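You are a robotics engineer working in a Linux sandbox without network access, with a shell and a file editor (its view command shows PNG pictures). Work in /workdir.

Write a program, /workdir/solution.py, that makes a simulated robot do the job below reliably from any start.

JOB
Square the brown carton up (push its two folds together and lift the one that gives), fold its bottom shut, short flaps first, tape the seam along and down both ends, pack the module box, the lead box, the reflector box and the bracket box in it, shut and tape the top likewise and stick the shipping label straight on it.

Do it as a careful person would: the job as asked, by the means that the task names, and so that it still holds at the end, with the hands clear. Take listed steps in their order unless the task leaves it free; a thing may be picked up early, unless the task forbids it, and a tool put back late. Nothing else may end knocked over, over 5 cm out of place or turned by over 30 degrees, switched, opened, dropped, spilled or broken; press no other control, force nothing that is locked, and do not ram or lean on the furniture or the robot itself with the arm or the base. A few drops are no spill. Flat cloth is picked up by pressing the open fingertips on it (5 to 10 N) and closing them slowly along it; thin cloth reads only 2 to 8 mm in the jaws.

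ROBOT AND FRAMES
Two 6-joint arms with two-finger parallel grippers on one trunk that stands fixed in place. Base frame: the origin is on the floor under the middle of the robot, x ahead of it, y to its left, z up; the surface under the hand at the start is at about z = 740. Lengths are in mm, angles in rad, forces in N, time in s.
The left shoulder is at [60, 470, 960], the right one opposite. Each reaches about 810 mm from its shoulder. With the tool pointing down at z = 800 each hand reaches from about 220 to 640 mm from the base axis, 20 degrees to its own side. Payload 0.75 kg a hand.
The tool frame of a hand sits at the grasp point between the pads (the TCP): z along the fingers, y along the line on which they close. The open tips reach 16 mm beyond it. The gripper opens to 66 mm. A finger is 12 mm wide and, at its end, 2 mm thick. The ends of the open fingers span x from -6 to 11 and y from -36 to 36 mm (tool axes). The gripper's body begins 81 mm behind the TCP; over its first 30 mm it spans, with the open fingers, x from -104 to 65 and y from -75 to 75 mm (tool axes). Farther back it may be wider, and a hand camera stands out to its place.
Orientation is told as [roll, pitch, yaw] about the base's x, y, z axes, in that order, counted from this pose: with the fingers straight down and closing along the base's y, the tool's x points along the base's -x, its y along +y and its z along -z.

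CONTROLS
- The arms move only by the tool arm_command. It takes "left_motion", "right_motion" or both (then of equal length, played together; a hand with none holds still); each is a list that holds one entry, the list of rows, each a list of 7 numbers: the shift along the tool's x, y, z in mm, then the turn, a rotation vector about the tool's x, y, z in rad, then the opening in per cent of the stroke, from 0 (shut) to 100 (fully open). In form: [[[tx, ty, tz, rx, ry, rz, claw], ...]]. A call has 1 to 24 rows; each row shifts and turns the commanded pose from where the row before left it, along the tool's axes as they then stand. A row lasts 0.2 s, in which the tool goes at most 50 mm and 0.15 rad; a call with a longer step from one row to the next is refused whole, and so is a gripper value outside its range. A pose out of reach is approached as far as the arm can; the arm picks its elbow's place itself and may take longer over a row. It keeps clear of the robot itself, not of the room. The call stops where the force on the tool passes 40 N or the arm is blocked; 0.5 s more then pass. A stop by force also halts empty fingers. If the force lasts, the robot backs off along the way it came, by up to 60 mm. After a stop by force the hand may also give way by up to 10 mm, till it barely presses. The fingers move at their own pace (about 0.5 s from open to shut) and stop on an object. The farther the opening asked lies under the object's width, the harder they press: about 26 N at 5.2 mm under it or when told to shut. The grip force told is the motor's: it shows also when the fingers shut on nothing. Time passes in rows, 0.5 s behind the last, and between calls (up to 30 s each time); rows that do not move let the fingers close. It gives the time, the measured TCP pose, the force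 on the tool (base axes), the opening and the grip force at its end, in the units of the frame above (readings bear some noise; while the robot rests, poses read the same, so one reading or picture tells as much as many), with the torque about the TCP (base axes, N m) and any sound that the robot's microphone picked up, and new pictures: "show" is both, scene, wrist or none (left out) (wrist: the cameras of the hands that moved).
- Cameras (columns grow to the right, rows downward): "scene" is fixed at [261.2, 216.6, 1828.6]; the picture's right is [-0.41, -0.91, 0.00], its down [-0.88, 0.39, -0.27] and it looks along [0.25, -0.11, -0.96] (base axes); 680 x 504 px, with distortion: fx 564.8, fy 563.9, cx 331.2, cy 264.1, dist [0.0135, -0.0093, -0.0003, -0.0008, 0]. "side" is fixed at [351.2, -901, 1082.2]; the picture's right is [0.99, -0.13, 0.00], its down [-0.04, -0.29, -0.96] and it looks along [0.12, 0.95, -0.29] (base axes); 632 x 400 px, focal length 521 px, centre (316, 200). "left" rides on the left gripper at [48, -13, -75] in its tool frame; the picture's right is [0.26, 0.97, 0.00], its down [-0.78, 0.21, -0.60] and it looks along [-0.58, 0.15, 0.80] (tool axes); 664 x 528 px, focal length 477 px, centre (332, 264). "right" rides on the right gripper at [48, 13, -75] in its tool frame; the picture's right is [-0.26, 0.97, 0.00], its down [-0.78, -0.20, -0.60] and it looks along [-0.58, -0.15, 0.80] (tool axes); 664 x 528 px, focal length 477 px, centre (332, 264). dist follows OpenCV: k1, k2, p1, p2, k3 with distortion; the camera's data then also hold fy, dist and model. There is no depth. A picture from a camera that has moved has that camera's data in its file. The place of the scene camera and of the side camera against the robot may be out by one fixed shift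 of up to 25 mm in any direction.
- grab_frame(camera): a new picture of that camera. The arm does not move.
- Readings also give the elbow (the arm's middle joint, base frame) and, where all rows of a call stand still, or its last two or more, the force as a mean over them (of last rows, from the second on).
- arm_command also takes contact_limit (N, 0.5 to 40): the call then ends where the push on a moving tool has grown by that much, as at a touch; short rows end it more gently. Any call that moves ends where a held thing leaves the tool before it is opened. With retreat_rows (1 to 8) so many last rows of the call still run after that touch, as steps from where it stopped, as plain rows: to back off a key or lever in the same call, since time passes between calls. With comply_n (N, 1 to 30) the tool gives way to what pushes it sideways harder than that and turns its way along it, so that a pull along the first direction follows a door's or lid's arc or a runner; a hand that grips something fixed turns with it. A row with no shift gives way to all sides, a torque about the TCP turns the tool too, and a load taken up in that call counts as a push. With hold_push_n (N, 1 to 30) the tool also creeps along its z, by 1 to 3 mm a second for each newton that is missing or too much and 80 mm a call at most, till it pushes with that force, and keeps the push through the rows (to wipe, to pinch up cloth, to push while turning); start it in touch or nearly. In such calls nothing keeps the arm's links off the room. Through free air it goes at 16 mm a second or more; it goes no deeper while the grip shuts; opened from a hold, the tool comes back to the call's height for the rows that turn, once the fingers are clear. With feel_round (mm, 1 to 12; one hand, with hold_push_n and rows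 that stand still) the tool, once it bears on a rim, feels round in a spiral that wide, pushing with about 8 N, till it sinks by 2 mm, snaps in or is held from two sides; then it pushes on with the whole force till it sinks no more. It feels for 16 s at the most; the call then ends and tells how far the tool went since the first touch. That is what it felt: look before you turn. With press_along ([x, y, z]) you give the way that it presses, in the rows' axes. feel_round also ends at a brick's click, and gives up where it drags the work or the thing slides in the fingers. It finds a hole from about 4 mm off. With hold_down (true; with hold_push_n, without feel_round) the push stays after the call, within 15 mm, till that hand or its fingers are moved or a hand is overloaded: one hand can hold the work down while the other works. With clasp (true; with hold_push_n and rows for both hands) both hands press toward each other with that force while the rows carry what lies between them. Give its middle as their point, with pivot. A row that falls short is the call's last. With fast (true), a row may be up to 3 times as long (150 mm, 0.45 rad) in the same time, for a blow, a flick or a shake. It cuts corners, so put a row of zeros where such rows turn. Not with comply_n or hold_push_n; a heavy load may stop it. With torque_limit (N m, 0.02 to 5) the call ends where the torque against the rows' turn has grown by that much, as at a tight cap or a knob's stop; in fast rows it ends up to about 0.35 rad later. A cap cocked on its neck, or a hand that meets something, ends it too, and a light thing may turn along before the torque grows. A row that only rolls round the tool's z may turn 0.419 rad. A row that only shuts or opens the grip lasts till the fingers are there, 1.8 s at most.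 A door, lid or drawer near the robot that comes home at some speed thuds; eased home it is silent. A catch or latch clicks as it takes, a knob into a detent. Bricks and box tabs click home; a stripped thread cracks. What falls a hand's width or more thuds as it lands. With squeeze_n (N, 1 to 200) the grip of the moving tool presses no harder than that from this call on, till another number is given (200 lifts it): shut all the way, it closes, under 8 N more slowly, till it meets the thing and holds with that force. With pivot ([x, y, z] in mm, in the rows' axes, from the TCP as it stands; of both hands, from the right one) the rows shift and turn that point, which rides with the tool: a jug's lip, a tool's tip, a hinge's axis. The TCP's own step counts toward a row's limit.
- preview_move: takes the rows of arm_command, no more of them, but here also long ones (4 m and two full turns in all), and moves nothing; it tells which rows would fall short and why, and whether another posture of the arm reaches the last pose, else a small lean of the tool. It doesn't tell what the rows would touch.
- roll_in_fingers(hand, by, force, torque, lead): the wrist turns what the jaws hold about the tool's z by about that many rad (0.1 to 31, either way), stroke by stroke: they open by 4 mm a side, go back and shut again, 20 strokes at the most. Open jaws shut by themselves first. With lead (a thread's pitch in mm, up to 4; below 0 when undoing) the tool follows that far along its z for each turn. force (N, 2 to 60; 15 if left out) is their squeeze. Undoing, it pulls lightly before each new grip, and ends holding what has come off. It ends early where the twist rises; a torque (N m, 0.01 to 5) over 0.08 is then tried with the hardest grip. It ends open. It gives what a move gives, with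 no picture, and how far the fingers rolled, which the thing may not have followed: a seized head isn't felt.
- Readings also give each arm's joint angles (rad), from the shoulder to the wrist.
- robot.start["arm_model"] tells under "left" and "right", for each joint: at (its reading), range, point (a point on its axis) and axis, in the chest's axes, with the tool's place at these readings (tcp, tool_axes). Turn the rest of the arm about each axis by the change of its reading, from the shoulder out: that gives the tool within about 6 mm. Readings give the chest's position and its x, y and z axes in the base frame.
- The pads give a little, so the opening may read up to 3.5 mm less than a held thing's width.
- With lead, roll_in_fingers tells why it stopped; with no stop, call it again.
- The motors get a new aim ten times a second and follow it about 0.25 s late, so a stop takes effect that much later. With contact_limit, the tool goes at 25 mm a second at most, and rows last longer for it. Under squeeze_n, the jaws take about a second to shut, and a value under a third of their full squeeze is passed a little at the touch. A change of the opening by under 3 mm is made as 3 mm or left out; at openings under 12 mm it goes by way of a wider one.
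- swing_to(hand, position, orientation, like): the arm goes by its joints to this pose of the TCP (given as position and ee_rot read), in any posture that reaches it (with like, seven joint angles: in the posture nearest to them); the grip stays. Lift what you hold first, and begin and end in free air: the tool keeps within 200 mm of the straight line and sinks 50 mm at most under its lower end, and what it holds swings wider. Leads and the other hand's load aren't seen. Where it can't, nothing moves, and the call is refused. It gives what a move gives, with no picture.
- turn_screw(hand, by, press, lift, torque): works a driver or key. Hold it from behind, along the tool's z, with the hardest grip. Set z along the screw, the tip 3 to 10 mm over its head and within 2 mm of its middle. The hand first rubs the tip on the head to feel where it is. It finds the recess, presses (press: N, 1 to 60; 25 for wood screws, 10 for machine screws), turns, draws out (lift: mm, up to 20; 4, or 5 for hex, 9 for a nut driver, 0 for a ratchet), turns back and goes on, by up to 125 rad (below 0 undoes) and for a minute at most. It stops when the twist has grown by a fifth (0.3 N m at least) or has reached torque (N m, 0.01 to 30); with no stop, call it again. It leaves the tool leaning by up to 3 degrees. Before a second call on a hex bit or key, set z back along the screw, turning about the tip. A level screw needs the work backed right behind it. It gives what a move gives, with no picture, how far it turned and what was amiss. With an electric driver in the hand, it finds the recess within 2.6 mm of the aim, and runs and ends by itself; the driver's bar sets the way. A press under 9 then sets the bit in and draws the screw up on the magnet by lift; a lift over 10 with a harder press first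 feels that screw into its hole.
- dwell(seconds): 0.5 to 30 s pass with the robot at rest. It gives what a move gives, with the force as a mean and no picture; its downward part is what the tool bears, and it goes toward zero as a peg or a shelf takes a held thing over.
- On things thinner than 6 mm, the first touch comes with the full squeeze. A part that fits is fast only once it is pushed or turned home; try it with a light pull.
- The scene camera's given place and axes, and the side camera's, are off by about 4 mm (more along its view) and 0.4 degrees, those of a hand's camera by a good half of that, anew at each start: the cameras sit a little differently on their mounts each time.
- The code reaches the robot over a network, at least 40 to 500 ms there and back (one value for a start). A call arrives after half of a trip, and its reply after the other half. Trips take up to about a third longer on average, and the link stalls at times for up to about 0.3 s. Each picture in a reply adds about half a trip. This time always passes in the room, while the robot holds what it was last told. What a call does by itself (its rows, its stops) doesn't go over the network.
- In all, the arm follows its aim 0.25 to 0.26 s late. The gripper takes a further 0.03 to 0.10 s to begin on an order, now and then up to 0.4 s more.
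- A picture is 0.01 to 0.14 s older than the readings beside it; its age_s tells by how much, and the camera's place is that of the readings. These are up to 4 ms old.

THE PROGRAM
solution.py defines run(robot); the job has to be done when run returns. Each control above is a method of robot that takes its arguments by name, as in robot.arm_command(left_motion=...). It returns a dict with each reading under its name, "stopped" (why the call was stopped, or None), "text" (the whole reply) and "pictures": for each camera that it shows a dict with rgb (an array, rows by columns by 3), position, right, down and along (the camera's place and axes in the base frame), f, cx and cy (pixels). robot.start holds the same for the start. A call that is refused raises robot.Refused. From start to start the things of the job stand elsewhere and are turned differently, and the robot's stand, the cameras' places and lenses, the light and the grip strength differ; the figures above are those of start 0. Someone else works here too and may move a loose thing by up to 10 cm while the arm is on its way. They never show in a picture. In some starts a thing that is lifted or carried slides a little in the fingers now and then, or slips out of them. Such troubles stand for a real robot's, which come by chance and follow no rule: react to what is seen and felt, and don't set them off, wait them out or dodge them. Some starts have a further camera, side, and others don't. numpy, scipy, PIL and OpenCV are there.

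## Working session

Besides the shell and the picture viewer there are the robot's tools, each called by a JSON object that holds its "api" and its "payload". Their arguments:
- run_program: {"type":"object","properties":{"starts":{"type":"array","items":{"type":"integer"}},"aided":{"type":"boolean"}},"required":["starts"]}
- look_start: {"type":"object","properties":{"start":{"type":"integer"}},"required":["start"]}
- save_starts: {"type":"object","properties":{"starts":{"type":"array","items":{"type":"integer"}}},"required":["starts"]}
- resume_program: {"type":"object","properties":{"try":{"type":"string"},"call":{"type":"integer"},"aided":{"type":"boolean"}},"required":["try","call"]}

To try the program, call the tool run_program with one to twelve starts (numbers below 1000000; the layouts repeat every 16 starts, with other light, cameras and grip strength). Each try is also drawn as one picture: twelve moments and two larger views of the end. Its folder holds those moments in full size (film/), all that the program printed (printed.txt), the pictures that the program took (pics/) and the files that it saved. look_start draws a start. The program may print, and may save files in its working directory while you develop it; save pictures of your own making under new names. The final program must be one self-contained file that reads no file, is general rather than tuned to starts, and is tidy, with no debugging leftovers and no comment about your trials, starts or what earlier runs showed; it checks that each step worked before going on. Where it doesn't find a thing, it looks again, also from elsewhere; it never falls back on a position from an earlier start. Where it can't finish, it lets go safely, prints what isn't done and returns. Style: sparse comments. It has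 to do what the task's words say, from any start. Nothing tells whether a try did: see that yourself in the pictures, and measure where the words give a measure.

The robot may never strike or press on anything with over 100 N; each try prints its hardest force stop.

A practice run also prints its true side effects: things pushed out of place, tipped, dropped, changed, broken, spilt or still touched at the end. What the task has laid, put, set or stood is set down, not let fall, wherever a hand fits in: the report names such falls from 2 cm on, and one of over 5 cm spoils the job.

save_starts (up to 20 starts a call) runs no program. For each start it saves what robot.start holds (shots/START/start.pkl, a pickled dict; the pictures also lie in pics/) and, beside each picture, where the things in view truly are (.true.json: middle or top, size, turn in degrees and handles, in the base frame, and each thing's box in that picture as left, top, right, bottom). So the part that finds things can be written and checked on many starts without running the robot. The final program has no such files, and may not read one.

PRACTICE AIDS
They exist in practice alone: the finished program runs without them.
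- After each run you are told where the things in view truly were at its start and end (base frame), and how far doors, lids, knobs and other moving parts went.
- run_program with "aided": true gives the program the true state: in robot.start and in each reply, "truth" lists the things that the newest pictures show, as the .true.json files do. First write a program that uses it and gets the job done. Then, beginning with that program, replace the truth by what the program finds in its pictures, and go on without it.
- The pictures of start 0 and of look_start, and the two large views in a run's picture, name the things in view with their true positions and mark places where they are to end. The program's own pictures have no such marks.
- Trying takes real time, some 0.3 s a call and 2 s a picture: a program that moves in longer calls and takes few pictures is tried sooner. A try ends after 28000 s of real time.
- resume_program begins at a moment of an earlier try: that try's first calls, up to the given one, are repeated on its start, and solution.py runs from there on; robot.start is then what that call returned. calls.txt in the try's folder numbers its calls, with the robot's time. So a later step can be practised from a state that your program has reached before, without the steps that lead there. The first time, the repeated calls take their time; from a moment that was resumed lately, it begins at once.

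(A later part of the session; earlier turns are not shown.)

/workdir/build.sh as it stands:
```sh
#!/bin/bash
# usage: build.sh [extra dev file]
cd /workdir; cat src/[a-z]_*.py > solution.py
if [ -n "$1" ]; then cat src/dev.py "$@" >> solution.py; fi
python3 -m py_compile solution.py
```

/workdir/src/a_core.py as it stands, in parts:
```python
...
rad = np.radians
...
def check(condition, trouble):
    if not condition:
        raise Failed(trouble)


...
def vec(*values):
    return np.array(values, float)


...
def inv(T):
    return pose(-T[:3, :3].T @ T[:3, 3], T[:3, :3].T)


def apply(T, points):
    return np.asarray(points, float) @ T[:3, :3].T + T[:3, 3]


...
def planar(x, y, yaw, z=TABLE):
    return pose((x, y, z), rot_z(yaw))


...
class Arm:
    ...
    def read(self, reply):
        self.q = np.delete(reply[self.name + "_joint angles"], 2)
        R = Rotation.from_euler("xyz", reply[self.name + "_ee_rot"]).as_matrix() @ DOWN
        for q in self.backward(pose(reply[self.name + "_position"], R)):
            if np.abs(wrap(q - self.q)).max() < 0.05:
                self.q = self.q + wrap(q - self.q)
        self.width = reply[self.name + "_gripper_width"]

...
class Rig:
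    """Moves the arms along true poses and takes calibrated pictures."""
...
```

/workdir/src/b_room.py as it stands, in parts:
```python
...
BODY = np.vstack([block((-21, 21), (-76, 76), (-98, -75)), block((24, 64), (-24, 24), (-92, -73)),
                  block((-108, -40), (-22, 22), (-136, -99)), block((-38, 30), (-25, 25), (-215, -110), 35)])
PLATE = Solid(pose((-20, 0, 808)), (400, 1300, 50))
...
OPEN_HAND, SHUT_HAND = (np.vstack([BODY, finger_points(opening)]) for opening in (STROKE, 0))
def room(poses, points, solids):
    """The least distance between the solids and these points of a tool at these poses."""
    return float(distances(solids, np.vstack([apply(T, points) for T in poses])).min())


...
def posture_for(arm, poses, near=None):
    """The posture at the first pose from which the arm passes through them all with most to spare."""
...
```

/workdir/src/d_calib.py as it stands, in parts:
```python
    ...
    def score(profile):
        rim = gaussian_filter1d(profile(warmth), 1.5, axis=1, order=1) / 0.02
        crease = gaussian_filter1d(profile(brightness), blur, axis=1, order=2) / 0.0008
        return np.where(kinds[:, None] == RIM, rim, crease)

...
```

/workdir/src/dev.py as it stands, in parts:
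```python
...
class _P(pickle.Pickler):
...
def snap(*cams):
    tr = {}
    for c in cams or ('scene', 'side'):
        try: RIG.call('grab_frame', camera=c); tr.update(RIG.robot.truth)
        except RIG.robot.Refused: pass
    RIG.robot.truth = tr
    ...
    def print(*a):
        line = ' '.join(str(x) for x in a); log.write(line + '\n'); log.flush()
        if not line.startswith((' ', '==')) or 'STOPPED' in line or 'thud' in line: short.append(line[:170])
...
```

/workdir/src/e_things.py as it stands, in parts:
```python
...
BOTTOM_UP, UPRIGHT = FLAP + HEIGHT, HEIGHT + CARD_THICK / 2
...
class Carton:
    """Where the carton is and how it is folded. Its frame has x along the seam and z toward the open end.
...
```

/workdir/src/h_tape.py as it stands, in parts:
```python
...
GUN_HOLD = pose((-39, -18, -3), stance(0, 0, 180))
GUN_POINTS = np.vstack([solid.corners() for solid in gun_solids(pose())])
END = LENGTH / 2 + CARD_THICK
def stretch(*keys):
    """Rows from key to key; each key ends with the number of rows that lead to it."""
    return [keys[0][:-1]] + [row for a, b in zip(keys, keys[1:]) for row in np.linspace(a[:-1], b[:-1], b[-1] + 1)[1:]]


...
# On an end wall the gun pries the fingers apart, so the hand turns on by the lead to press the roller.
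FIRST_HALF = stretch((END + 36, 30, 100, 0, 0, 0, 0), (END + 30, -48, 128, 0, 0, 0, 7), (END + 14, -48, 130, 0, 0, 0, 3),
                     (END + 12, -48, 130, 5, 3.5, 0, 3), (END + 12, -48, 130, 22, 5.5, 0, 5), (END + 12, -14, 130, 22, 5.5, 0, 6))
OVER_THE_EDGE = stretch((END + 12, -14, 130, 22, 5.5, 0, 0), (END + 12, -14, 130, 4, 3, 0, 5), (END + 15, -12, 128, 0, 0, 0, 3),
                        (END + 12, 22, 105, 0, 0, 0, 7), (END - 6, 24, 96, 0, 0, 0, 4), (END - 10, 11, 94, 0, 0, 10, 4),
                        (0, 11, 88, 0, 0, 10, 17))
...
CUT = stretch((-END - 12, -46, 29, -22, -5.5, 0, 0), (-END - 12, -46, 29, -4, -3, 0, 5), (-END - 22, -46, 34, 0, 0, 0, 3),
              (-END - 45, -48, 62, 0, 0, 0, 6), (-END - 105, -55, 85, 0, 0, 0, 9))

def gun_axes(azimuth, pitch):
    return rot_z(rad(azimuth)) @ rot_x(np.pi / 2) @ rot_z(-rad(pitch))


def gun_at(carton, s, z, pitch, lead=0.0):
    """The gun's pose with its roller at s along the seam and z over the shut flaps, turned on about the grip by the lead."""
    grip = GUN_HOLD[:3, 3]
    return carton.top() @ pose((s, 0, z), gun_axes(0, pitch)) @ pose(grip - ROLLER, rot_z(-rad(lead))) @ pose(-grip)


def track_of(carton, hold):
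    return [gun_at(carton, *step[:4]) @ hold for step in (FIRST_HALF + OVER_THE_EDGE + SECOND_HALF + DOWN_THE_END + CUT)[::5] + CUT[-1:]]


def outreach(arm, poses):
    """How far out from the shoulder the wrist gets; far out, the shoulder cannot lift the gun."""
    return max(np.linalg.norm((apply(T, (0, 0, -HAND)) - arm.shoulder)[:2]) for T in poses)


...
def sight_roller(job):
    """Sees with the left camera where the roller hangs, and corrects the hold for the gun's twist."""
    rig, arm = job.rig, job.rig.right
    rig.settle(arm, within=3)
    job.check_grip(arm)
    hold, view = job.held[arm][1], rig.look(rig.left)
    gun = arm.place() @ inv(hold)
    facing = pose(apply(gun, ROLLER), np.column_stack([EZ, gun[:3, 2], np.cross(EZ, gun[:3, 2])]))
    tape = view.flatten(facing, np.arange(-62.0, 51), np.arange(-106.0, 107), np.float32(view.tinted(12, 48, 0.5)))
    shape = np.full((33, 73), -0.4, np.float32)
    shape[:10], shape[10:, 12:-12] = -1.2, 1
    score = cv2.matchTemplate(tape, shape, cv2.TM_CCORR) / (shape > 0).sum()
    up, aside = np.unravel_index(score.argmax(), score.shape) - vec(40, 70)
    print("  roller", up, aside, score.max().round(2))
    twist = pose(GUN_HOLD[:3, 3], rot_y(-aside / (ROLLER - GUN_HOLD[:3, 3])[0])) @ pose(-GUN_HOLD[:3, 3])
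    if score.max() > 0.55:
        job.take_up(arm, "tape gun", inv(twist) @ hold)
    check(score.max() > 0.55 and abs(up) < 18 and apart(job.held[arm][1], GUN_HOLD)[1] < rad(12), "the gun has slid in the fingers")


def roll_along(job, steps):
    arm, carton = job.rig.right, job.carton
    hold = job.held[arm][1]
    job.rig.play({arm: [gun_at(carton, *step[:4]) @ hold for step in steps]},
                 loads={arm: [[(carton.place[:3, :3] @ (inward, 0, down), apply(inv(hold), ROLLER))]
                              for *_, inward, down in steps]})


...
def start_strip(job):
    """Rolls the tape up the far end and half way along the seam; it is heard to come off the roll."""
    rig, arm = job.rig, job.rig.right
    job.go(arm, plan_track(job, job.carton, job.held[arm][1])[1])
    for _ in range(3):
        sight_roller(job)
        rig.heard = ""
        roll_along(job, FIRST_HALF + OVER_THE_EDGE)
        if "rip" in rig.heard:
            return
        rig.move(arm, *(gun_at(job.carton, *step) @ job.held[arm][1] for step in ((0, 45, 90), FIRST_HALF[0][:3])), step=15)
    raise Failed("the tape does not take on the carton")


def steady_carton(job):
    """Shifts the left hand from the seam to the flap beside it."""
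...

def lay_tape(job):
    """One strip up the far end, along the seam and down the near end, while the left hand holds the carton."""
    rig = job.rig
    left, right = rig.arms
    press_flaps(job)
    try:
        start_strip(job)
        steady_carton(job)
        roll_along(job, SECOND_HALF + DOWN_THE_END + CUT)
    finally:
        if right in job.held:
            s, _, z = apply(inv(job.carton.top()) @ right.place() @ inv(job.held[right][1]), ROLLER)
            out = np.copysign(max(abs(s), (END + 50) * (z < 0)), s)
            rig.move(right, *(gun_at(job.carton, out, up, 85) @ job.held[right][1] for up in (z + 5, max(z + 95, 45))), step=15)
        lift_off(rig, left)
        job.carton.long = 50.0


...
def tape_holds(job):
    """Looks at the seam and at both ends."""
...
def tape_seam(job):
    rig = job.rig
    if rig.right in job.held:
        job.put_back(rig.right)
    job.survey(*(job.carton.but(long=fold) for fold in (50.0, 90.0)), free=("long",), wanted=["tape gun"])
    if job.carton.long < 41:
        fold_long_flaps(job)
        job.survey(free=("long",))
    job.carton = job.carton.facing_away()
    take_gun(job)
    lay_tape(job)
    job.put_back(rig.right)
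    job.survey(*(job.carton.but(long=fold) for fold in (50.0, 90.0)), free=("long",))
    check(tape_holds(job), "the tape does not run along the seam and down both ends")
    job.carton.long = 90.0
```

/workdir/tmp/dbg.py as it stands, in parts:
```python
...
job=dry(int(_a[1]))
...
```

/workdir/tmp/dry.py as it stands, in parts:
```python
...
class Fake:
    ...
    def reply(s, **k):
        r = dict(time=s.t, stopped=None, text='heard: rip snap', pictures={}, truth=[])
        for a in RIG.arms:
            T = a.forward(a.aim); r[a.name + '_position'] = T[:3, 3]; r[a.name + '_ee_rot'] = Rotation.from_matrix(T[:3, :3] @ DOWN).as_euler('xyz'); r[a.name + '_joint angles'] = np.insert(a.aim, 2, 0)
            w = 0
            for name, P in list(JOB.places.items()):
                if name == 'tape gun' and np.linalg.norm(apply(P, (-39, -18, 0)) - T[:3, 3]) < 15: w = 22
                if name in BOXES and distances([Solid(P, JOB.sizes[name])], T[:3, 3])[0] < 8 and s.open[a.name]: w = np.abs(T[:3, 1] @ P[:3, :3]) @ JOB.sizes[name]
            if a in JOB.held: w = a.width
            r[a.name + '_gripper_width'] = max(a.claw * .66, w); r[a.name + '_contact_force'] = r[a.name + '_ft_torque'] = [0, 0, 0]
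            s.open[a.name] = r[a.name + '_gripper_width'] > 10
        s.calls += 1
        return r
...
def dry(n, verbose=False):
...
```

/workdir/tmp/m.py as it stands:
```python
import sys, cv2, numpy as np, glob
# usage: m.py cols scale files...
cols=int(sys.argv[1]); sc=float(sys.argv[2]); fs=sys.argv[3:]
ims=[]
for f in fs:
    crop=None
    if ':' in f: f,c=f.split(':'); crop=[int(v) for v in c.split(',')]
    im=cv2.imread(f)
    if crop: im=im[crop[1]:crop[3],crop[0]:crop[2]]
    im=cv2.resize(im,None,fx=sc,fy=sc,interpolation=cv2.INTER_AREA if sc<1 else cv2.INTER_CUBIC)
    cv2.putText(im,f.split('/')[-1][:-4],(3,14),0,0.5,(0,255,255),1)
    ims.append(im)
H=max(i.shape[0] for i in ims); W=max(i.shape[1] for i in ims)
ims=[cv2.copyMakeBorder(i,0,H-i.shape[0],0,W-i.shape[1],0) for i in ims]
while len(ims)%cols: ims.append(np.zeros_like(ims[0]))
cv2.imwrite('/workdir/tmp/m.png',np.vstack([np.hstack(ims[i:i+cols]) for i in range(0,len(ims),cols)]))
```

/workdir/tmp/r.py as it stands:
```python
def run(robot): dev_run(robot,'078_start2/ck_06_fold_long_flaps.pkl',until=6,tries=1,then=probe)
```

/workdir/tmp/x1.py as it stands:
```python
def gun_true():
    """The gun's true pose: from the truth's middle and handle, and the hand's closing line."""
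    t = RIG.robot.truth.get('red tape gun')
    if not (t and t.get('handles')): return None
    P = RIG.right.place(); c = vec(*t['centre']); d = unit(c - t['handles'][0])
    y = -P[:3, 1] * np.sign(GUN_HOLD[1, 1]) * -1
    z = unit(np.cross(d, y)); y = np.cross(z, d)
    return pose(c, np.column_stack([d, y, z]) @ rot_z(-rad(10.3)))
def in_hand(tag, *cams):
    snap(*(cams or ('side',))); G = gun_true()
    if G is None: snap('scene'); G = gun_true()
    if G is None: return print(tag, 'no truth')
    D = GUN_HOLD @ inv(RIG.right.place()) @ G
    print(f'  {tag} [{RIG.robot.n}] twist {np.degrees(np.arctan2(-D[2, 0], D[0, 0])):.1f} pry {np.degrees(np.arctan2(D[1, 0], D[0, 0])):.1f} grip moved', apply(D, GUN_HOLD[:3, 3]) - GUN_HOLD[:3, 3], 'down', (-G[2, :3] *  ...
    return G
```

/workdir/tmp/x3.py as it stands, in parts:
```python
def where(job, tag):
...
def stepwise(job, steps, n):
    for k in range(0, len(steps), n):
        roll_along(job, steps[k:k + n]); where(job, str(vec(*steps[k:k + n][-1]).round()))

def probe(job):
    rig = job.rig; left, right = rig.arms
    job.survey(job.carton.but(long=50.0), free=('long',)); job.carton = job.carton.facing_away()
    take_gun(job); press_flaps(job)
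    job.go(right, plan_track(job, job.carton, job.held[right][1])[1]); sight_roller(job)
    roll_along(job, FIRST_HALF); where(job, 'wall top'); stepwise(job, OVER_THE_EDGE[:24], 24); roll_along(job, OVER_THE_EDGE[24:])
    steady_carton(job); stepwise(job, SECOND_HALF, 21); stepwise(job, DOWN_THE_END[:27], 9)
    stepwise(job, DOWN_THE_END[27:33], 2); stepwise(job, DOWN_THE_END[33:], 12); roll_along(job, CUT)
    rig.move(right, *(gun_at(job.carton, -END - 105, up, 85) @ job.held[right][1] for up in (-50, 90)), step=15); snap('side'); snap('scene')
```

```bash
cd /workdir; python3 - <<'E'
s=open('src/h_tape.py').read()
a=s.index('FIRST_HALF = '); b=s.index('CUT = ')
s=s[:a]+'''UP_THE_END = stretch((END + 36, 30, 100, 0, 0, 0, 0), (END + 30, -48, 128, 0, 0, 0, 7), (END + 14, -48, 130, 0, 0, 0, 3),
                     (END + 12, -48, 130, 5, 3.5, 0, 3), (END + 12, -48, 130, 22, 5.5, 0, 5), (END + 12, -8, 130, 22, 5.5, 0, 7))
FIRST_HALF = stretch((END + 12, -8, 130, 22, 5.5, 0, 0), (END + 12, -8, 130, 4, 3, 0, 5), (END + 15, -6, 128, 0, 0, 0, 3),
                     (END + 12, 22, 105, 0, 0, 0, 6), (END - 10, 24, 96, 0, 0, 0, 5), (END - 14, 11, 94, 0, 0, 10, 4),
                     (0, 11, 88, 0, 0, 10, 16))
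SECOND_HALF = stretch((-5, 11, 88, 0, 0, 10, 0), (-END + 20, 11, 86, 0, 0, 10, 14), (-END, 11, 86, 0, 0, 8, 6))
DOWN_THE_END = stretch((-END, 11, 86, 0, 0, 8, 0), (-END + 2, 18, 86, 0, 0, 0, 3), (-END - 12, 22, 60, 0, 0, 0, 6),
                       (-END - 24, 12, 30, 0, 0, 0, 7), (-END - 22, -4, 20, 0, 0, 0, 4),
                       (-END - 14, -4, 20, 0, 0, 0, 2), (-END - 12, -4, 20, -5, -3.5, 0, 3), (-END - 12, -4, 20, -22, -5.5, 0, 5),
                       (-END - 12, -46, 29, -22, -5.5, 0, 7))
'''+s[b:]
s=s.replace("(FIRST_HALF + OVER_THE_EDGE + SECOND_HALF","(UP_THE_END + FIRST_HALF + SECOND_HALF").replace("roll_along(job, FIRST_HALF + OVER_THE_EDGE)","roll_along(job, UP_THE_END + FIRST_HALF)").replace("FIRST_HALF[0][:3]","UP_THE_END[0][:3]")
open('src/h_tape.py','w').write(s)
E
cat > tmp/t.py <<'E'
exec(open('/workdir/tmp/dry.py').read().split("if __name__")[0])
robot=Fake(2); RIG=Rig(robot); arm=RIG.right
for level in (UPRIGHT,):
  for az in (-20,-30,-40,-48):
    for x,y in ((360,-10),(380,-10),(400,-10),(420,-10),(400,-80),(420,-80),(440,-120)):
        c=Carton(planar(x,y,rad(az)),level,short=90,long=90)
        steps=UP_THE_END+FIRST_HALF+SECOND_HALF+DOWN_THE_END+CUT
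        P=[gun_at(c,*s[:4])@GUN_HOLD for s in steps]
        pts=np.vstack([BODY, apply(inv(GUN_HOLD), GUN_POINTS)])
        r=[room([T],OPEN_HAND,[PLATE]) for T in P]; r2=[room([T],apply(inv(GUN_HOLD), GUN_POINTS),[PLATE]) for T in P]
        k=np.argmin(r);k2=np.argmin(r2)
        print(az,x,y,'hand',round(r[k]),vec(*steps[k][:4]).round(),'gun',round(r2[k2]),vec(*steps[k2][:4]).round(),'reach',round(outreach(arm,P)),'spare',round(posture_for(arm,P)[0],2))
E
python3 tmp/t.py; python3 - <<'E'
import pickle,numpy as np
TR=pickle.load(open('/workdir/tmp/layouts.pkl','rb'))
for n in range(16):
    L=TR[n]; print(n,'edge',round(L['edge']),'board',np.round(L['board'][:2]),round(np.degrees(L['board'][2])),'carton',np.round(L['carton'][:2]),round(np.degrees(L['carton'][2])),' '.join(f"{k[:3]}({v[0,3]:.0f},{v[1,3]:.0f},{np.degrees(np.arctan2(v[1,0],v[0,0])):.0f})" for k,v in L['places'].items()))
E
```

```text
-20 360 -10 hand 2 [-125.  -46.   29.  -15.] gun -20 [-205.  -53.   80.    0.] reach 527 spare 0.27
-20 380 -10 hand 2 [-125.  -46.   29.  -15.] gun -17 [-218.  -55.   85.    0.] reach 546 spare 0.21
-20 400 -10 hand 2 [-125.  -46.   29.  -15.] gun -9 [-218.  -55.   85.    0.] reach 565 spare 0.13
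-20 420 -10 hand 2 [-125.  -46.   29.  -15.] gun 11 [-218.  -55.   85.    0.] reach 584 spare 0.04
-20 400 -80 hand 2 [-125.  -46.   29.  -15.] gun -9 [-218.  -55.   85.    0.] reach 547 spare 0.21
-20 420 -80 hand 2 [-125.  -46.   29.  -15.] gun 11 [-218.  -55.   85.    0.] reach 567 spare 0.13
-20 440 -120 hand 2 [-125.  -46.   29.  -15.] gun 31 [-218.  -55.   85.    0.] reach 580 spare 0.06
-30 360 -10 hand 2 [-125.  -46.   29.  -15.] gun -19 [-212.  -54.   82.    0.] reach 469 spare 0.43
-30 380 -10 hand 2 [-125.  -46.   29.  -15.] gun -16 [-218.  -55.   85.    0.] reach 488 spare 0.39
-30 400 -10 hand 2 [-125.  -46.   29.  -15.] gun 4 [-218.  -55.   85.    0.] reach 507 spare 0.34
-30 420 -10 hand 2 [-125.  -46.   29.  -15.] gun 24 [-218.  -55.   85.    0.] reach 526 spare 0.28
-30 400 -80 hand 2 [-125.  -46.   29.  -15.] gun 4 [-218.  -55.   85.    0.] reach 491 spare 0.38
-30 420 -80 hand 2 [-125.  -46.   29.  -15.] gun 24 [-218.  -55.   85.    0.] reach 510 spare 0.33
-30 440 -120 hand 2 [-125.  -46.   29.  -15.] gun 44 [-218.  -55.   85.    0.] reach 526 spare 0.28
-40 360 -10 hand 2 [-125.  -46.   29.  -15.] gun -16 [-218.  -55.   85.    0.] reach 501 spare 0.38
-40 380 -10 hand 2 [-125.  -46.   29.  -15.] gun 4 [-218.  -55.   85.    0.] reach 500 spare 0.38
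-40 400 -10 hand 2 [-125.  -46.   29.  -15.] gun 24 [-218.  -55.   85.    0.] reach 499 spare 0.39
-40 420 -10 hand 2 [-125.  -46.   29.  -15.] gun 44 [-218.  -55.   85.    0.] reach 499 spare 0.39
-40 400 -80 hand 2 [-125.  -46.   29.  -15.] gun 24 [-218.  -55.   85.    0.] reach 432 spare 0.52
-40 420 -80 hand 2 [-125.  -46.   29.  -15.] gun 44 [-218.  -55.   85.    0.] reach 452 spare 0.47
-40 440 -120 hand 2 [-125.  -46.   29.  -15.] gun 64 [-218.  -55.   85.    0.] reach 468 spare 0.44
-48 360 -10 hand 2 [-125.  -46.   29.  -15.] gun 4 [-218.  -55.   85.    0.] reach 549 spare 0.23
-48 380 -10 hand 2 [-125.  -46.   29.  -15.] gun 24 [-218.  -55.   85.    0.] reach 548 spare 0.23
-48 400 -10 hand 2 [-125.  -46.   29.  -15.] gun 44 [-218.  -55.   85.    0.] reach 547 spare 0.23
-48 420 -10 hand 2 [-125.  -46.   29.  -15.] gun 64 [-218.  -55.   85.    0.] reach 548 spare 0.23
-48 400 -80 hand 2 [-125.  -46.   29.  -15.] gun 44 [-218.  -55.   85.    0.] reach 477 spare 0.44
-48 420 -80 hand 2 [-125.  -46.   29.  -15.] gun 64 [-218.  -55.   85.    0.] reach 478 spare 0.44
-48 440 -120 hand 4 [-125.  -46.   29.   -4.] gun 84 [-218.  -55.   85.    0.] reach 439 spare 0.53
0 edge 302 board [785.  -0.] 0 carton [414.  85.] 25 mod(348,312,-66) lea(496,306,88) ref(594,490,-179) bra(415,-430,11) lab(661,228,-1) tap(470,-245,14)
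1 edge 294 board [780.  37.] 1 carton [475. 155.] 0 mod(365,415,-88) lea(509,433,-116) ref(497,560,-174) bra(362,-408,43) lab(605,370,0) tap(504,-209,0)
2 edge 242 board [730.  49.] -1 carton [434. 128.] -18 mod(379,539,88) lea(351,355,-70) ref(652,462,18) bra(300,-324,22) lab(594,327,-29) tap(517,-215,0)
3 edge 188 board [672.  63.] 0 carton [389. 115.] -20 mod(260,458,68) lea(380,381,-32) ref(375,489,-90) bra(369,-328,10) lab(555,377,-17) tap(490,-178,4)
4 edge 282 board [766.   3.] 0 carton [475. 105.] 0 mod(410,472,82) lea(669,140,77) ref(529,462,18) bra(380,-439,107) lab(605,320,0) tap(504,-260,0)
5 edge 230 board [696. -29.] -3 carton [397. 156.] 4 mod(350,440,-79) lea(591,152,21) ref(460,347,139) bra(334,-355,131) lab(569,412,-8) tap(492,-162,10)
6 edge 192 board [ 647. -156.] -8 carton [312.  40.] 3 mod(263,326,-69) lea(422,255,1) ref(386,406,-109) bra(359,-483,117) lab(520,287,8) tap(361,-323,3)
7 edge 254 board [729.  66.] -2 carton [390.  10.] 15 mod(347,305,-90) lea(455,212,-175) ref(412,448,27) bra(306,-480,-87) lab(574,325,-29) tap(513,-335,15)
8 edge 288 board [ 774. -161.] 0 carton [475. -45.] 0 mod(356,291,65) lea(506,115,91) ref(483,235,-49) bra(482,-531,168) lab(605,170,0) tap(504,-410,0)
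9 edge 232 board [672. -27.] 5 carton [430.  44.] -11 mod(310,286,111) lea(417,284,-106) ref(403,440,-19) bra(435,-485,88) lab(600,293,-1) tap(460,-315,0)
10 edge 244 board [ 690. -210.] 7 carton [440.  -4.] 13 mod(535,323,170) lea(294,340,82) ref(410,229,-180) bra(412,-549,47) lab(583,154,4) tap(550,-354,13)
11 edge 262 board [747. -41.] 0 carton [425.  55.] 0 mod(315,315,-88) lea(408,321,24) ref(430,435,-18) bra(387,-498,164) lab(555,270,0) tap(454,-310,-0)
12 edge 294 board [769. -24.] 2 carton [428.  97.] 19 mod(378,320,-80) lea(484,361,-14) ref(497,474,7) bra(534,-449,-41) lab(637,297,11) tap(556,-261,-22)
13 edge 246 board [732. -50.] 0 carton [425.  55.] 0 mod(305,272,-105) lea(445,244,174) ref(401,463,10) bra(419,-461,79) lab(555,270,0) tap(454,-310,0)
14 edge 294 board [728. -85.] 6 carton [439. 115.] 0 mod(376,404,-98) lea(511,316,-26) ref(514,432,161) bra(437,-406,-1) lab(636,352,-23) tap(519,-266,1)
15 edge 226 board [660. -91.] -9 carton [449.  54.] -2 mod(278,418,-91) lea(460,279,-127) ref(390,435,-119) bra(369,-460,-141) lab(600,267,-7) tap(463,-312,-2)
```

```bash
cd /workdir; python3 - <<'E'
s=open('src/h_tape.py').read()
a=s.index('DOWN_THE_END = '); b=s.index('\n\n\ndef gun_axes')
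s=s[:a]+'''DOWN_THE_END = stretch((-END, 11, 86, 0, 0, 8, 0), (-END + 2, 18, 86, 0, 0, 0, 3), (-END - 12, 22, 60, 0, 0, 0, 6),
                       (-END - 24, 12, 30, 0, 0, 0, 7), (-END - 22, -4, 20, 0, 0, 0, 4),
                       (-END - 14, -4, 20, 0, 0, 0, 2), (-END - 12, -4, 20, -5, -3.5, 0, 3), (-END - 12, -4, 20, -22, -5.5, 0, 5),
                       (-END - 12, -40, 32, -22, -5.5, 0, 6))
CUT = stretch((-END - 12, -40, 32, -22, -5.5, 0, 0), (-END - 12, -40, 32, -4, -3, 0, 5), (-END - 20, -38, 37, 0, 0, 0, 3),
              (-END - 38, -25, 62, 0, 0, 0, 6), (-END - 55, 15, 80, 0, 0, 0, 6), (-END - 85, 45, 85, 0, 0, 0, 5))'''+s[b:]
open('src/h_tape.py','w').write(s)
s=open('tmp/x3.py').read()
a=s.index("    roll_along(job, FIRST_HALF)")
s=s[:a]+'''    roll_along(job, UP_THE_END); where(job, 'wall top'); stepwise(job, FIRST_HALF[:24], 24); roll_along(job, FIRST_HALF[24:])
    steady_carton(job); stepwise(job, SECOND_HALF, 21); roll_along(job, DOWN_THE_END[:16]); stepwise(job, DOWN_THE_END[16:], 15)
    stepwise(job, CUT, 13); snap('side'); snap('scene')
'''
open('tmp/x3.py','w').write(s)
E
./build.sh tmp/x1.py tmp/x3.py tmp/r.py; python3 tmp/t.py | awk 'NR%7==1 || NR%7==2'
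```

```text
-20 360 -10 hand 16 [-125.  -40.   32.  -15.] gun 8 [-157.  -12.   68.    0.] reach 527 spare 0.27
-20 380 -10 hand 16 [-125.  -40.   32.  -15.] gun 27 [-157.  -12.   68.    0.] reach 546 spare 0.21
-30 360 -10 hand 16 [-125.  -40.   32.  -15.] gun 16 [-157.  -12.   68.    0.] reach 469 spare 0.43
-30 380 -10 hand 16 [-125.  -40.   32.  -15.] gun 35 [-125.  -40.   32.   -4.] reach 488 spare 0.39
-40 360 -10 hand 16 [-125.  -40.   32.  -15.] gun 29 [-157.  -12.   68.    0.] reach 501 spare 0.38
-40 380 -10 hand 16 [-125.  -40.   32.  -15.] gun 43 [-125.  -40.   32.   -4.] reach 500 spare 0.38
-48 360 -10 hand 16 [-125.  -40.   32.  -15.] gun 41 [-125.  -40.   32.   -4.] reach 549 spare 0.23
-48 380 -10 hand 16 [-125.  -40.   32.  -15.] gun 54 [-125.  -40.   32.   -4.] reach 548 spare 0.23
```

{"api": "resume_program", "payload": {"try": "078_start2", "call": 223, "aided": true}}

```text
start 2: the program ran to its end; ended at 777 s after 61 calls; force stops 0; side effects: wp carton back bottom is still touched; wp gun is still touched; picture: runs/091_start2/film.png
truly, at the start (base frame, mm): brown carton middle [434.0, 128.0, 742.0], turned -108.0 degrees; module box middle [379.0, 539.0, 758.0], turned 88.0 degrees; brown carton inside top [391.0, 142.0, 818.0], turned -108.0 degrees; lead box middle [351.0, 355.0, 755.0], turned -70.0 degrees; reflector box middle [652.0, 462.0, 751.0], turned 18.0 degrees; bracket box middle [300.0, -324.0, 756.0], turned 22.0 degrees; shipping label middle [594.0, 327.0, 815.0], turned -119.0 degrees; brown carton back bottom flap middle [304.0, 12.0, 751.0], turned to 0.0 degrees (shut 90.0, open 0.0); brown carton right bottom flap middle [297.0, -23.0, 744.0], turned to -0.0 degrees (shut 90.0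, open 0.0); brown carton back wall middle [388.0, -15.0, 751.0], turned to 178.0 degrees (shut 90.0, open 0.0); brown carton front bottom flap middle [349.0, 155.0, 742.0], turned to 0.0 degrees (shut 90.0, open 0.0); brown carton left bottom flap middle [364.0, 187.0, 748.0], turned to 0.0 degrees (shut 90.0, open 0.0); brown carton back top flap middle [473.0, -42.0, 751.0], turned to 0.0 degrees (shut 90.0, open 0.0); brown carton left wall middle [445.0, 162.0, 748.0], turned to 2.0 degrees (shut 90.0, open 0.0); brown carton front top flap middle [519.0, 101.0, 742.0], turned to 0.0 degrees (shut 90.0, open 0.0); brown carton left top flap middle [525.0, 136.0, 748.0], turned to 0.0 degrees (shut 90.0, open 0.0)
truly, at the end (base frame, mm): brown carton middle [338.0, -81.0, 866.0], turned -30.0 degrees; module box middle [379.0, 539.0, 758.0], turned 88.0 degrees; brown carton inside top [376.0, -14.0, 911.0], turned -30.0 degrees; lead box middle [351.0, 355.0, 755.0], turned -70.0 degrees; reflector box middle [652.0, 462.0, 751.0], turned 18.0 degrees; bracket box middle [300.0, -324.0, 756.0], turned 22.0 degrees; shipping label middle [594.0, 327.0, 815.0], turned -119.0 degrees; brown carton back bottom flap middle [400.0, 16.0, 917.0], turned to 90.3 degrees (shut 90.0, open 0.0); brown carton back wall middle [420.0, 49.0, 866.0], turned to 92.1 degrees (shut 90.0, open 0.0); red tape gun middle [244.0, 73.0, 1094.0], turned 29.0 degrees; brown carton right bottom flap middle [443.0, -52.0, 913.0], turned to 90.0 degrees (shut 90.0, open 0.0); brown carton left bottom flap middle [314.0, 21.0, 913.0], turned to 90.0 degrees (shut 90.0, open 0.0); brown carton front bottom flap middle [357.0, -48.0, 917.0], turned to 90.3 degrees (shut 90.0, open 0.0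); brown carton right wall middle [475.0, -72.0, 866.0], turned to 87.9 degrees (shut 90.0, open 0.0); brown carton left wall middle [282.0, 41.0, 866.0], turned to 87.9 degrees (shut 90.0, open 0.0); brown carton back top flap middle [420.0, 50.0, 778.0], turned to -1.2 degrees (shut 90.0, open 0.0)
truly, parts that move: brown carton back bottom flap turns from 90 (shut) to 0 (open) degrees: 0 at the start, 0 to 90.3 on the way, 90.3 at the end; brown carton right bottom flap turns from 90 (shut) to 0 (open) degrees: -0 at the start, -0 to 90.3 on the way, 90 at the end; brown carton back wall turns from 90 (shut) to 0 (open) degrees: 178 at the start, 91.9 to 178 on the way, 92.1 at the end; brown carton front bottom flap turns from 90 (shut) to 0 (open) degrees: 0 at the start, 0 to 90.3 on the way, 90.3 at the end; brown carton left bottom flap turns from 90 (shut) to 0 (open) degrees: 0 at the start, 0 to 90.3 on the way, 90 at the end; brown carton back top flap turns from 90 (shut) to 0 (open) degrees: 0 at the start, -1.2 to 0.2 on the way, -1.2 at the end; brown carton left wall turns from 90 (shut) to 0 (open) degrees: 2 at the start, 2 to 88.1 on the way, 87.9 at the end; brown carton front top flap turns from 90 (shut) to 0 (open) degrees: 0 at the start, 0 to 0 on the way, 0 at the end
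  survey [230] [385. -16.] az -31 177 th 90 short 88 long 69 | true [([338.0, -79.0, 866.0], -30.0, 90)]
  glance [235] | true [379. -14. 866.] az -30 axis [   0    0 -100] th 88 bb=53 fb=53 lb=88 rb=88
  glance [247] | true [379. -14. 866.] az -30 axis [   0    0 -100] th 88 bb=53 fb=53 lb=88 rb=88
  roller 1.0 -1.0 0.78
   #257 arm_command: heard: rip, rip
  wall top [258] pry 19.3 true roller [126.  -0. -16.] by readings [100.  -1.  42.] w 27.2 F [4.5, -4.3, -10.7] heard: rip, rip
   #259 arm_command: heard: rip
  [99. 11. 94.  0.  0. 10.] [260] pry 0.0 true roller [108.   8.  12.] by readings [111.   1.  17.] w 21.9 F [10.0, 4.2, 8.2] heard: rip
   #261 arm_command: heard: rip, rip
   #272 arm_command: heard: rip, rip, rip
  [-113.   11.   86.    0.    0.    8.] [273] pry -0.2 true roller [-106.   -2.   11.] by readings [-103.    4.   15.] w 21.9 F [-0.5, -5.9, 6.2] heard: rip, rip, rip
   #275 arm_command: heard: rip
  [-125.   -4.   20.  -22.   -6.    0.] [276] pry -21.0 true roller [-124.   -3.  -12.] by readings [-98.   2.  51.] w 28.7 F [-3.3, -1.6, -2.3] heard: rip
   #277 arm_command: heard: rip
  [-125.  -40.   32.  -22.   -6.    0.] [278] pry -21.5 true roller [-125.   -2.  -47.] by readings [-87.   3.  14.] w 28.7 F [-7.5, 14.2, -8.3] heard: rip
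  [-145.  -29.   54.    0.    0.    0.] [280] pry -14.7 true roller [-182.    1.  -54.] by readings [-137.    2.  -32.] w 26.0 F [-0.2, 12.0, -8.1] 
   #281 arm_command: heard: snap
  [-198.   45.   85.    0.    0.    0.] [282] pry -3.5 true roller [-207.   13.   31.] by readings [-194.    2.   39.] w 22.4 F [-0.4, 1.1, -10.2] heard: snap
```

```bash
cd /workdir; python3 tmp/m.py 2 2.4 $(ls runs/091_start2/pics/*side.png | tail -1):340,20,632,220 $(ls runs/091_start2/pics/*scene.png | tail -1):350,130,520,330
```

```text
(no output)
```

View /workdir/tmp/m.png

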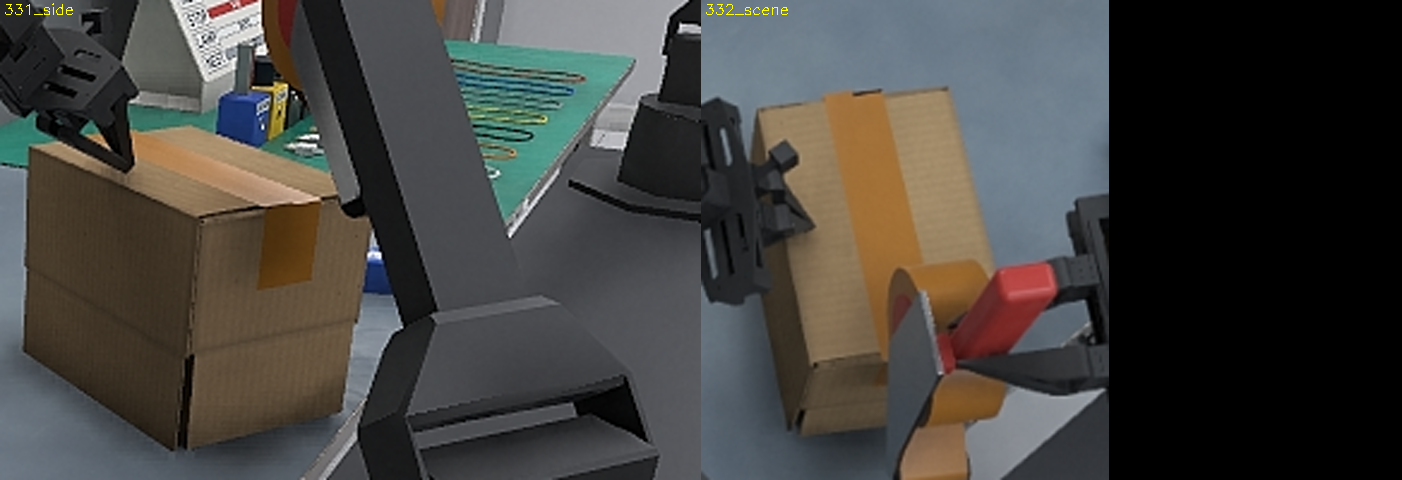

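```bash
cd /workdir; python3 - <<'E'
s=open('src/h_tape.py').read()
s=s.replace("(-END - 38, -25, 62, 0, 0, 0, 6), (-END - 55, 15, 80, 0, 0, 0, 6), (-END - 85, 45, 85, 0, 0, 0, 5))","(-END - 26, -5, 55, 0, 0, 0, 6), (-END - 45, 30, 76, 0, 0, 0, 6), (-END - 85, 50, 85, 0, 0, 0, 5))")
s=s.replace('''    print("  roller", up, aside, score.max().round(2))\n''','')
s=s.replace('''        roll_along(job, SECOND_HALF + DOWN_THE_END + CUT)
''','''        roll_along(job, SECOND_HALF + DOWN_THE_END)
        whole = "snap" not in rig.heard
        roll_along(job, CUT)
        return whole
''').replace('''    lay_tape(job)
    job.put_back''','''    whole = lay_tape(job)
    job.put_back''').replace("check(tape_holds(job),","check(whole and tape_holds(job),")
s=s.replace('''    """One strip up the far end, along the seam and down the near end, while the left hand holds the carton."""''','''    """One strip up the far end, along the seam and down the near end. Tells whether it has stayed in one piece."""''')
s=s.replace('''        rig.heard = ""
        roll_along(job, UP_THE_END + FIRST_HALF)
        if "rip" in rig.heard:
            return
''','''        rig.heard = ""
        roll_along(job, UP_THE_END)
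        if "rip" in rig.heard:
            rig.heard = ""
            return roll_along(job, FIRST_HALF)
        roll_along(job, FIRST_HALF[:9])
''').replace("for step in ((0, 45, 90), UP_THE_END[0][:3])), step=15)","for step in UP_THE_END[7::-7]), step=15)").replace("gun_at(job.carton, *step) @ job.held[arm][1] for step in UP","gun_at(job.carton, *step[:3]) @ job.held[arm][1] for step in UP")
open('src/h_tape.py','w').write(s)
s=open('tmp/dry.py').read().replace("heard: rip snap","heard: rip"); open('tmp/dry.py','w').write(s)
E
sed -n '/^def start_strip/,/^def steady/p' src/h_tape.py; cat src/i_pack.py; cat tmp/dbg.py; cat tmp/lib.py
```

```text
def start_strip(job):
    """Rolls the tape up the far end and half way along the seam; it is heard to come off the roll."""
    rig, arm = job.rig, job.rig.right
    job.go(arm, plan_track(job, job.carton, job.held[arm][1])[1])
    for _ in range(3):
        sight_roller(job)
        rig.heard = ""
        roll_along(job, UP_THE_END)
        if "rip" in rig.heard:
            rig.heard = ""
            return roll_along(job, FIRST_HALF)
        roll_along(job, FIRST_HALF[:9])
        rig.move(arm, *(gun_at(job.carton, *step[:3]) @ job.held[arm][1] for step in UP_THE_END[7::-7]), step=15)
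    raise Failed("the tape does not take on the carton")


def steady_carton(job):


# ---------------------------------------------------------------- packing

FLOOR = 2 * CARD_THICK + 0.6
INSIDE = (WIDTH - CARD_THICK) / 2
PACKING_AZIMUTHS = (-15, -35, 5)


def holds_for(size):
    """Tool poses in a box's frame, with the fingers on two sides near its top, and their costs."""
    found = []
    for turn in (0, 90, 180, 270):
        if size[1 - turn // 90 % 2] < STROKE - 5:
            for pitch in (0, 15, -15, 30, -30, 42, -42):
                R = rot_z(rad(turn)) @ rot_y(rad(pitch)) @ DOWN
                found.append((abs(pitch) / 50, tip_at((0, 0, size[2] / 2 - min(15 + abs(pitch) / 10, size[2] - 7)), R)))
    return found


def width_in(size, hold):
    return np.abs(hold[:3, 1]) @ size


def packed_solids(job, carton):
    return [Solid(carton.place @ T, job.sizes[name]) for name, T in job.packed.items()]


def slots_for(job, name):
    """Places in the carton's frame. The module box lies along one wall and the others are stacked across
    beside it, in the middle, where the short flaps do not sweep."""
    size = job.sizes[name]
    if name == "module box":
        return [pose((0, 0, FLOOR + size[2] / 2), rot_z(yaw)) for yaw in (0, np.pi)]
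    side = -np.sign(job.packed["module box"][1, 3])
    below = FLOOR + sum(job.sizes[other][2] for other in job.packed if other != "module box")
    y = INSIDE - size[0] / 2 + 2.5 if below == FLOOR else 30
    return [pose((0, side * y, below + size[2] / 2), rot_z(yaw)) for yaw in (np.pi / 2, -np.pi / 2)]


def plan_put(job, carton, arm, name, hold):
    """The way down into the carton. Beside the module box, a box slides down the wall."""
    size, options = job.sizes[name], []
    for slot in slots_for(job, name):
        y, z = slot[1:3, 3]
        over = max(12, FLOOR + 48 + size[2] / 2 - z)
        for gap in (0, 6, 12):
            way = [(0, -y / 2, 125 + size[2] / 2 - z), (0, -y / 4, over + 15), (0, -y / 4, over), (0, 0, over), (0, 0, gap)]
            poses = [carton.place @ shifted(slot, d) @ hold for d in way]
            options.append((gap / 10, poses, (poses, slot)))
    points = np.vstack([BODY, finger_points(min(STROKE, width_in(size, hold) + 7))])
    return rate(arm, options, points, carton.panels() + packed_solids(job, carton) + job.solids(name), 8)


def plan_shove(job, carton, arm):
    """The fingertips' way to push the module box against the wall on this arm's side."""
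    side, size = arm.side * np.sign(carton.place[1, 1]), job.sizes["module box"]
    first, last = job.packed["module box"][1, 3] - side * size[1] / 2, side * (INSIDE - size[1] + 1)
    options, z = [], FLOOR + size[2] - 12
    for begin in (-14, -20, -26, -32):
        for end in (0, 8, -8):
            for roll in (0, 180):
                start = first - side * (11 - begin / 4)
                spots = [(start, 135, begin), (start, z, begin), (last, z, end), (last - 10 * side, z, end), (start, 135, begin)]
                poses = [carton.place @ touch(vec(0, y, up), -side * EY, stance(90 * side, tilt, roll)) for y, up, tilt in spots]
                options.append((abs(end) / 30 - (begin + 14) / 40, poses, (poses, side)))
    return rate(arm, options, SHUT_HAND, carton.panels() + job.solids(), 8)


def shove_module(job):
    rig = job.rig
    job.survey(free=("long",), wanted=["lead box"])
    arm = rig.left if job.places["lead box"][1, 3] > 0 else rig.right
    arrange(job, lambda carton: plan_shove(job, carton, arm)[0] / 2, PACKING_AZIMUTHS, 35 * arm.side)
    _, (poses, side), posture = plan_shove(job, job.carton, arm)
    job.go(arm, posture, 0)
    job.glance()
    rig.move(arm, poses[1], step=12)
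    rig.move(arm, *poses[2:4], step=4)
    rig.move(arm, poses[4], step=12)
    job.packed["module box"][1, 3] = side * (INSIDE - job.sizes["module box"][1] / 2)


def grasps_for(job, name):
    """The ways in which a hand can take a box if the carton is not in the way, with their costs."""
    box, solids, found = job.places[name], job.solids(name) + [TOP], []
    for arm in job.rig.arms:
        for cost, hold in holds_for(job.sizes[name]):
            poses = [box @ hold @ pose((0, 0, -70)), box @ hold, shifted(box @ hold, 50 * EZ)]
            try:
                cost, _, posture = rate(arm, [(cost, poses, None)], OPEN_HAND, solids, 10)
                found.append((cost, (arm, hold, posture, poses)))
            except Failed:
                continue
    return found


def plan_pick(job, carton, name, grasps):
    def plan(grasp):
        arm, hold, posture, poses = grasp
        check(room(poses, OPEN_HAND, carton.panels()) > 12, f"the carton is in the way of the {name}")
        cost = plan_put(job, carton, arm, name, hold)[0]
        return cost, (cost, arm, hold, posture)

    return cheapest(plan, grasps)


def draw_near(job, name):
    """Hooks the fingertips behind a box that no hand can take, and draws it closer."""
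    box, size = job.places[name], job.sizes[name]
    arm = job.rig.left if box[1, 3] > 0 else job.rig.right
    toward, options = azimuth_of(box[:3, 3] - arm.shoulder), []
    for axis, half in ((sign * box[:3, k], size[k] / 2) for k in (0, 1) for sign in (1, -1)):
        off = abs(wrap(azimuth_of(axis) - toward, 360))
        for tilt in (42, 32, 52) * int(off < 70):
            for roll in (0, 180):
                R = stance(toward, tilt, roll)
                spot = box[:3, 3] + size[2] / 2 * EZ + axis * (half + 10 + 10 * np.tan(rad(tilt)))
                poses = [tip_at(spot + d, R) for d in (40 * EZ, -12 * EZ, -12 * EZ - 95 * axis, 40 * EZ - 90 * axis)]
                free = room([shifted(box, -d * axis) for d in (25, 50, 80)], Solid(pose(), size).points(), job.solids(name) + [job.carton.bulk()])
                options.append((off / 60 + tilt / 60 + 3 * (free < 3), poses, poses))
    poses, posture = choose(arm, options, SHUT_HAND, job.solids(name) + [job.carton.bulk()])
    job.go(arm, posture, 0)
    job.glance()
    job.rig.move(arm, *poses[1:], step=6)
    job.survey(free=("long",), wanted=[name])


def pick(job, name):
    rig = job.rig
    if not grasps_for(job, name):
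        draw_near(job, name)
    grasps = grasps_for(job, name)
    check(grasps, f"no hand can take the {name}")
    arrange(job, lambda carton: plan_pick(job, carton, name, grasps)[0] / 2, PACKING_AZIMUTHS, 35 * grasps[0][1][0].side)
    _, arm, hold, posture = plan_pick(job, job.carton, name, grasps_for(job, name))
    job.go(arm, posture, STROKE)
    rig.settle(arm)
    before = job.places[name]
    check(job.sight(rig.look(arm), name) and apart(before, job.places[name])[0] < 15, f"the {name} was moved")
    grasp = min((job.places[name] @ pose(R=rot_z(yaw)) @ hold for yaw in (0, np.pi)), key=lambda T: apart(T, arm.goal())[1])
    width = width_in(job.sizes[name], hold)
    rig.move(arm, grasp @ pose((0, 0, -28)), step=12)
    rig.settle(arm, within=1.0)
    rig.move(arm, grasp, step=5)
    check(np.linalg.norm(arm.miss()) < 6, f"a finger has come down on the {name}")
    if abs(rig.grip(arm, 0) - width + 1) > 4:
        rig.grip(arm, STROKE)
        raise Failed(f"the fingers have not met the {name}")
    way = [grasp] + line(grasp, shifted(grasp, 50 * EZ), 8)
    job.take_up(arm, name, hold)
    job.way_back[arm] = [T @ inv(hold) for T in way], STROKE
    rig.play({arm: way})
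    job.check_grip(arm)
    return arm


def pack(job, name):
    rig = job.rig
    holding = [arm for arm, (held, _) in job.held.items() if held == name]
    job.survey(free=("long",), wanted=[name] * (not holding))
    arm = holding[0] if holding else pick(job, name)
    job.go(arm, plan_put(job, job.carton, arm, name, job.held[arm][1])[2])
    job.check_grip(arm)
    job.glance()
    hold = job.held[arm][1]
    _, (poses, slot), _ = plan_put(job, job.carton, arm, name, hold)
    rig.move(arm, poses[0], step=14)
    rig.settle(arm)
    rig.move(arm, poses[1], step=12)
    rig.move(arm, *poses[2:], step=5)
    check(arm.miss()[2] < 12, f"the {name} does not go down into the carton")
    job.let_go(arm)
    rig.grip(arm, width_in(job.sizes[name], hold) + 7)
    job.loose.remove(name)
    job.packed[name] = slot
    rig.move(arm, shifted(poses[-1], 22 * EZ), step=5)
    rig.move(arm, poses[0], step=14)
import sys; _a=sys.argv; __name__='x'
exec(open('/workdir/tmp/dry.py').read())
_rate=rate; LOG=[]
def rate(arm, options, points, solids, enough=20.0, moving=()):
    try: return _rate(arm, options, points, solids, enough, moving)
    except Failed:
        LOG.append((arm, options, points, solids, moving)); raise
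def explain(arm, options, points, solids, moving):
    rows=[]
    for cost,poses,tag in options:
        d=[room(poses,points,[s]) for s in solids]; k=int(np.argmin(d))
        mv=min([room([T], points, there) for T, there in zip(poses, moving)],default=999)
        sp=posture_for(arm, poses[:1]+through(poses,20,.15), arm.aim)[0]
        pl=room(poses,OPEN_HAND,[PLATE]); pi=int(np.argmin([room([T],points,[solids[k]]) for T in poses]))
        rows.append((min(d[k],mv,pl,sp*100+6),f'cost {cost:.2f} solid {k}/{len(solids)} at {solids[k].T[:3,3].round()} pose {pi} d {d[k]:.0f} plate {pl:.0f} moving {mv:.0f} spare {sp:.2f}'))
    print(arm.name,len(options),'options')
    for r in sorted(rows,key=lambda r:-r[0])[:4]: print('   ',r[1])
job=dry(int(_a[1]))
for l in LOG[-int(_a[2]) if len(_a)>2 else -2:]: explain(*l)
if len(_a)>3:
    for arm,options,*_ in LOG[-int(_a[2]):]:
        for c,poses,tag in options[:int(_a[3])]:
            for q in arm.postures(poses[0]):
                rows=[]
                for T in poses:
                    q=arm.solve(T,q)
                    if q is None: rows.append(None); break
                    rows.append(np.degrees(q).round().astype(int).tolist())
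                print(arm.name,tag if np.isscalar(tag) else '',rows[::max(1,len(rows)//5)]+rows[-1:])
import glob
for _f in sorted(glob.glob('/workdir/src/[a-z]_*.py')) + ['/workdir/src/dev.py']: exec(compile(open(_f).read(), _f, 'exec'))
def bgr(a): return np.clip(a, 0, 255).astype(np.uint8)[..., ::-1].copy()
def show(ims, cols, sc=1):
    ims=[cv2.resize(i,None,fx=sc,fy=sc,interpolation=cv2.INTER_AREA) for i in ims]
    H=max(i.shape[0] for i in ims); W=max(i.shape[1] for i in ims)
    ims=[cv2.copyMakeBorder(i,0,H-i.shape[0],0,W-i.shape[1],0) for i in ims]
    while len(ims)%cols: ims.append(np.zeros_like(ims[0]))
    cv2.imwrite('/workdir/tmp/m.png',np.vstack([np.hstack(ims[i:i+cols]) for i in range(0,len(ims),cols)]))
def load_view(job, path, opening=None):
    """A stored picture as Rig.look would give it."""
    from PIL import Image
    path = path if path.startswith('/') else '/workdir/runs/' + path
    pic = json.load(open(path[:-4] + '.json')); pic['rgb'] = np.asarray(Image.open(path).convert('RGB'))
    name = path[:-4].split('_')[-1]; arm = dict(left=job.rig.left, right=job.rig.right).get(name)
    old = Rig.call; Rig.call = lambda *a, **k: dict(pictures={name: pic})
    try: v = job.rig.look(arm)
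    finally: Rig.call = old
    if opening is not None: v.opening = opening
    return v
def overlay(view, solids, mask=None, hidden=None, colour=(0, 255, 0)):
    im = bgr(view.rgb)
    if hidden is not None: im[hidden] = im[hidden] // 2 + (60, 0, 0)
    if mask is not None: cv2.drawContours(im, cv2.findContours(np.uint8(mask), cv2.RETR_LIST, cv2.CHAIN_APPROX_NONE)[0], -1, (0, 0, 255), 1)
    cv2.drawContours(im, cv2.findContours(np.uint8(view.shade(solids)), cv2.RETR_LIST, cv2.CHAIN_APPROX_NONE)[0], -1, colour, 1)
    return im
```

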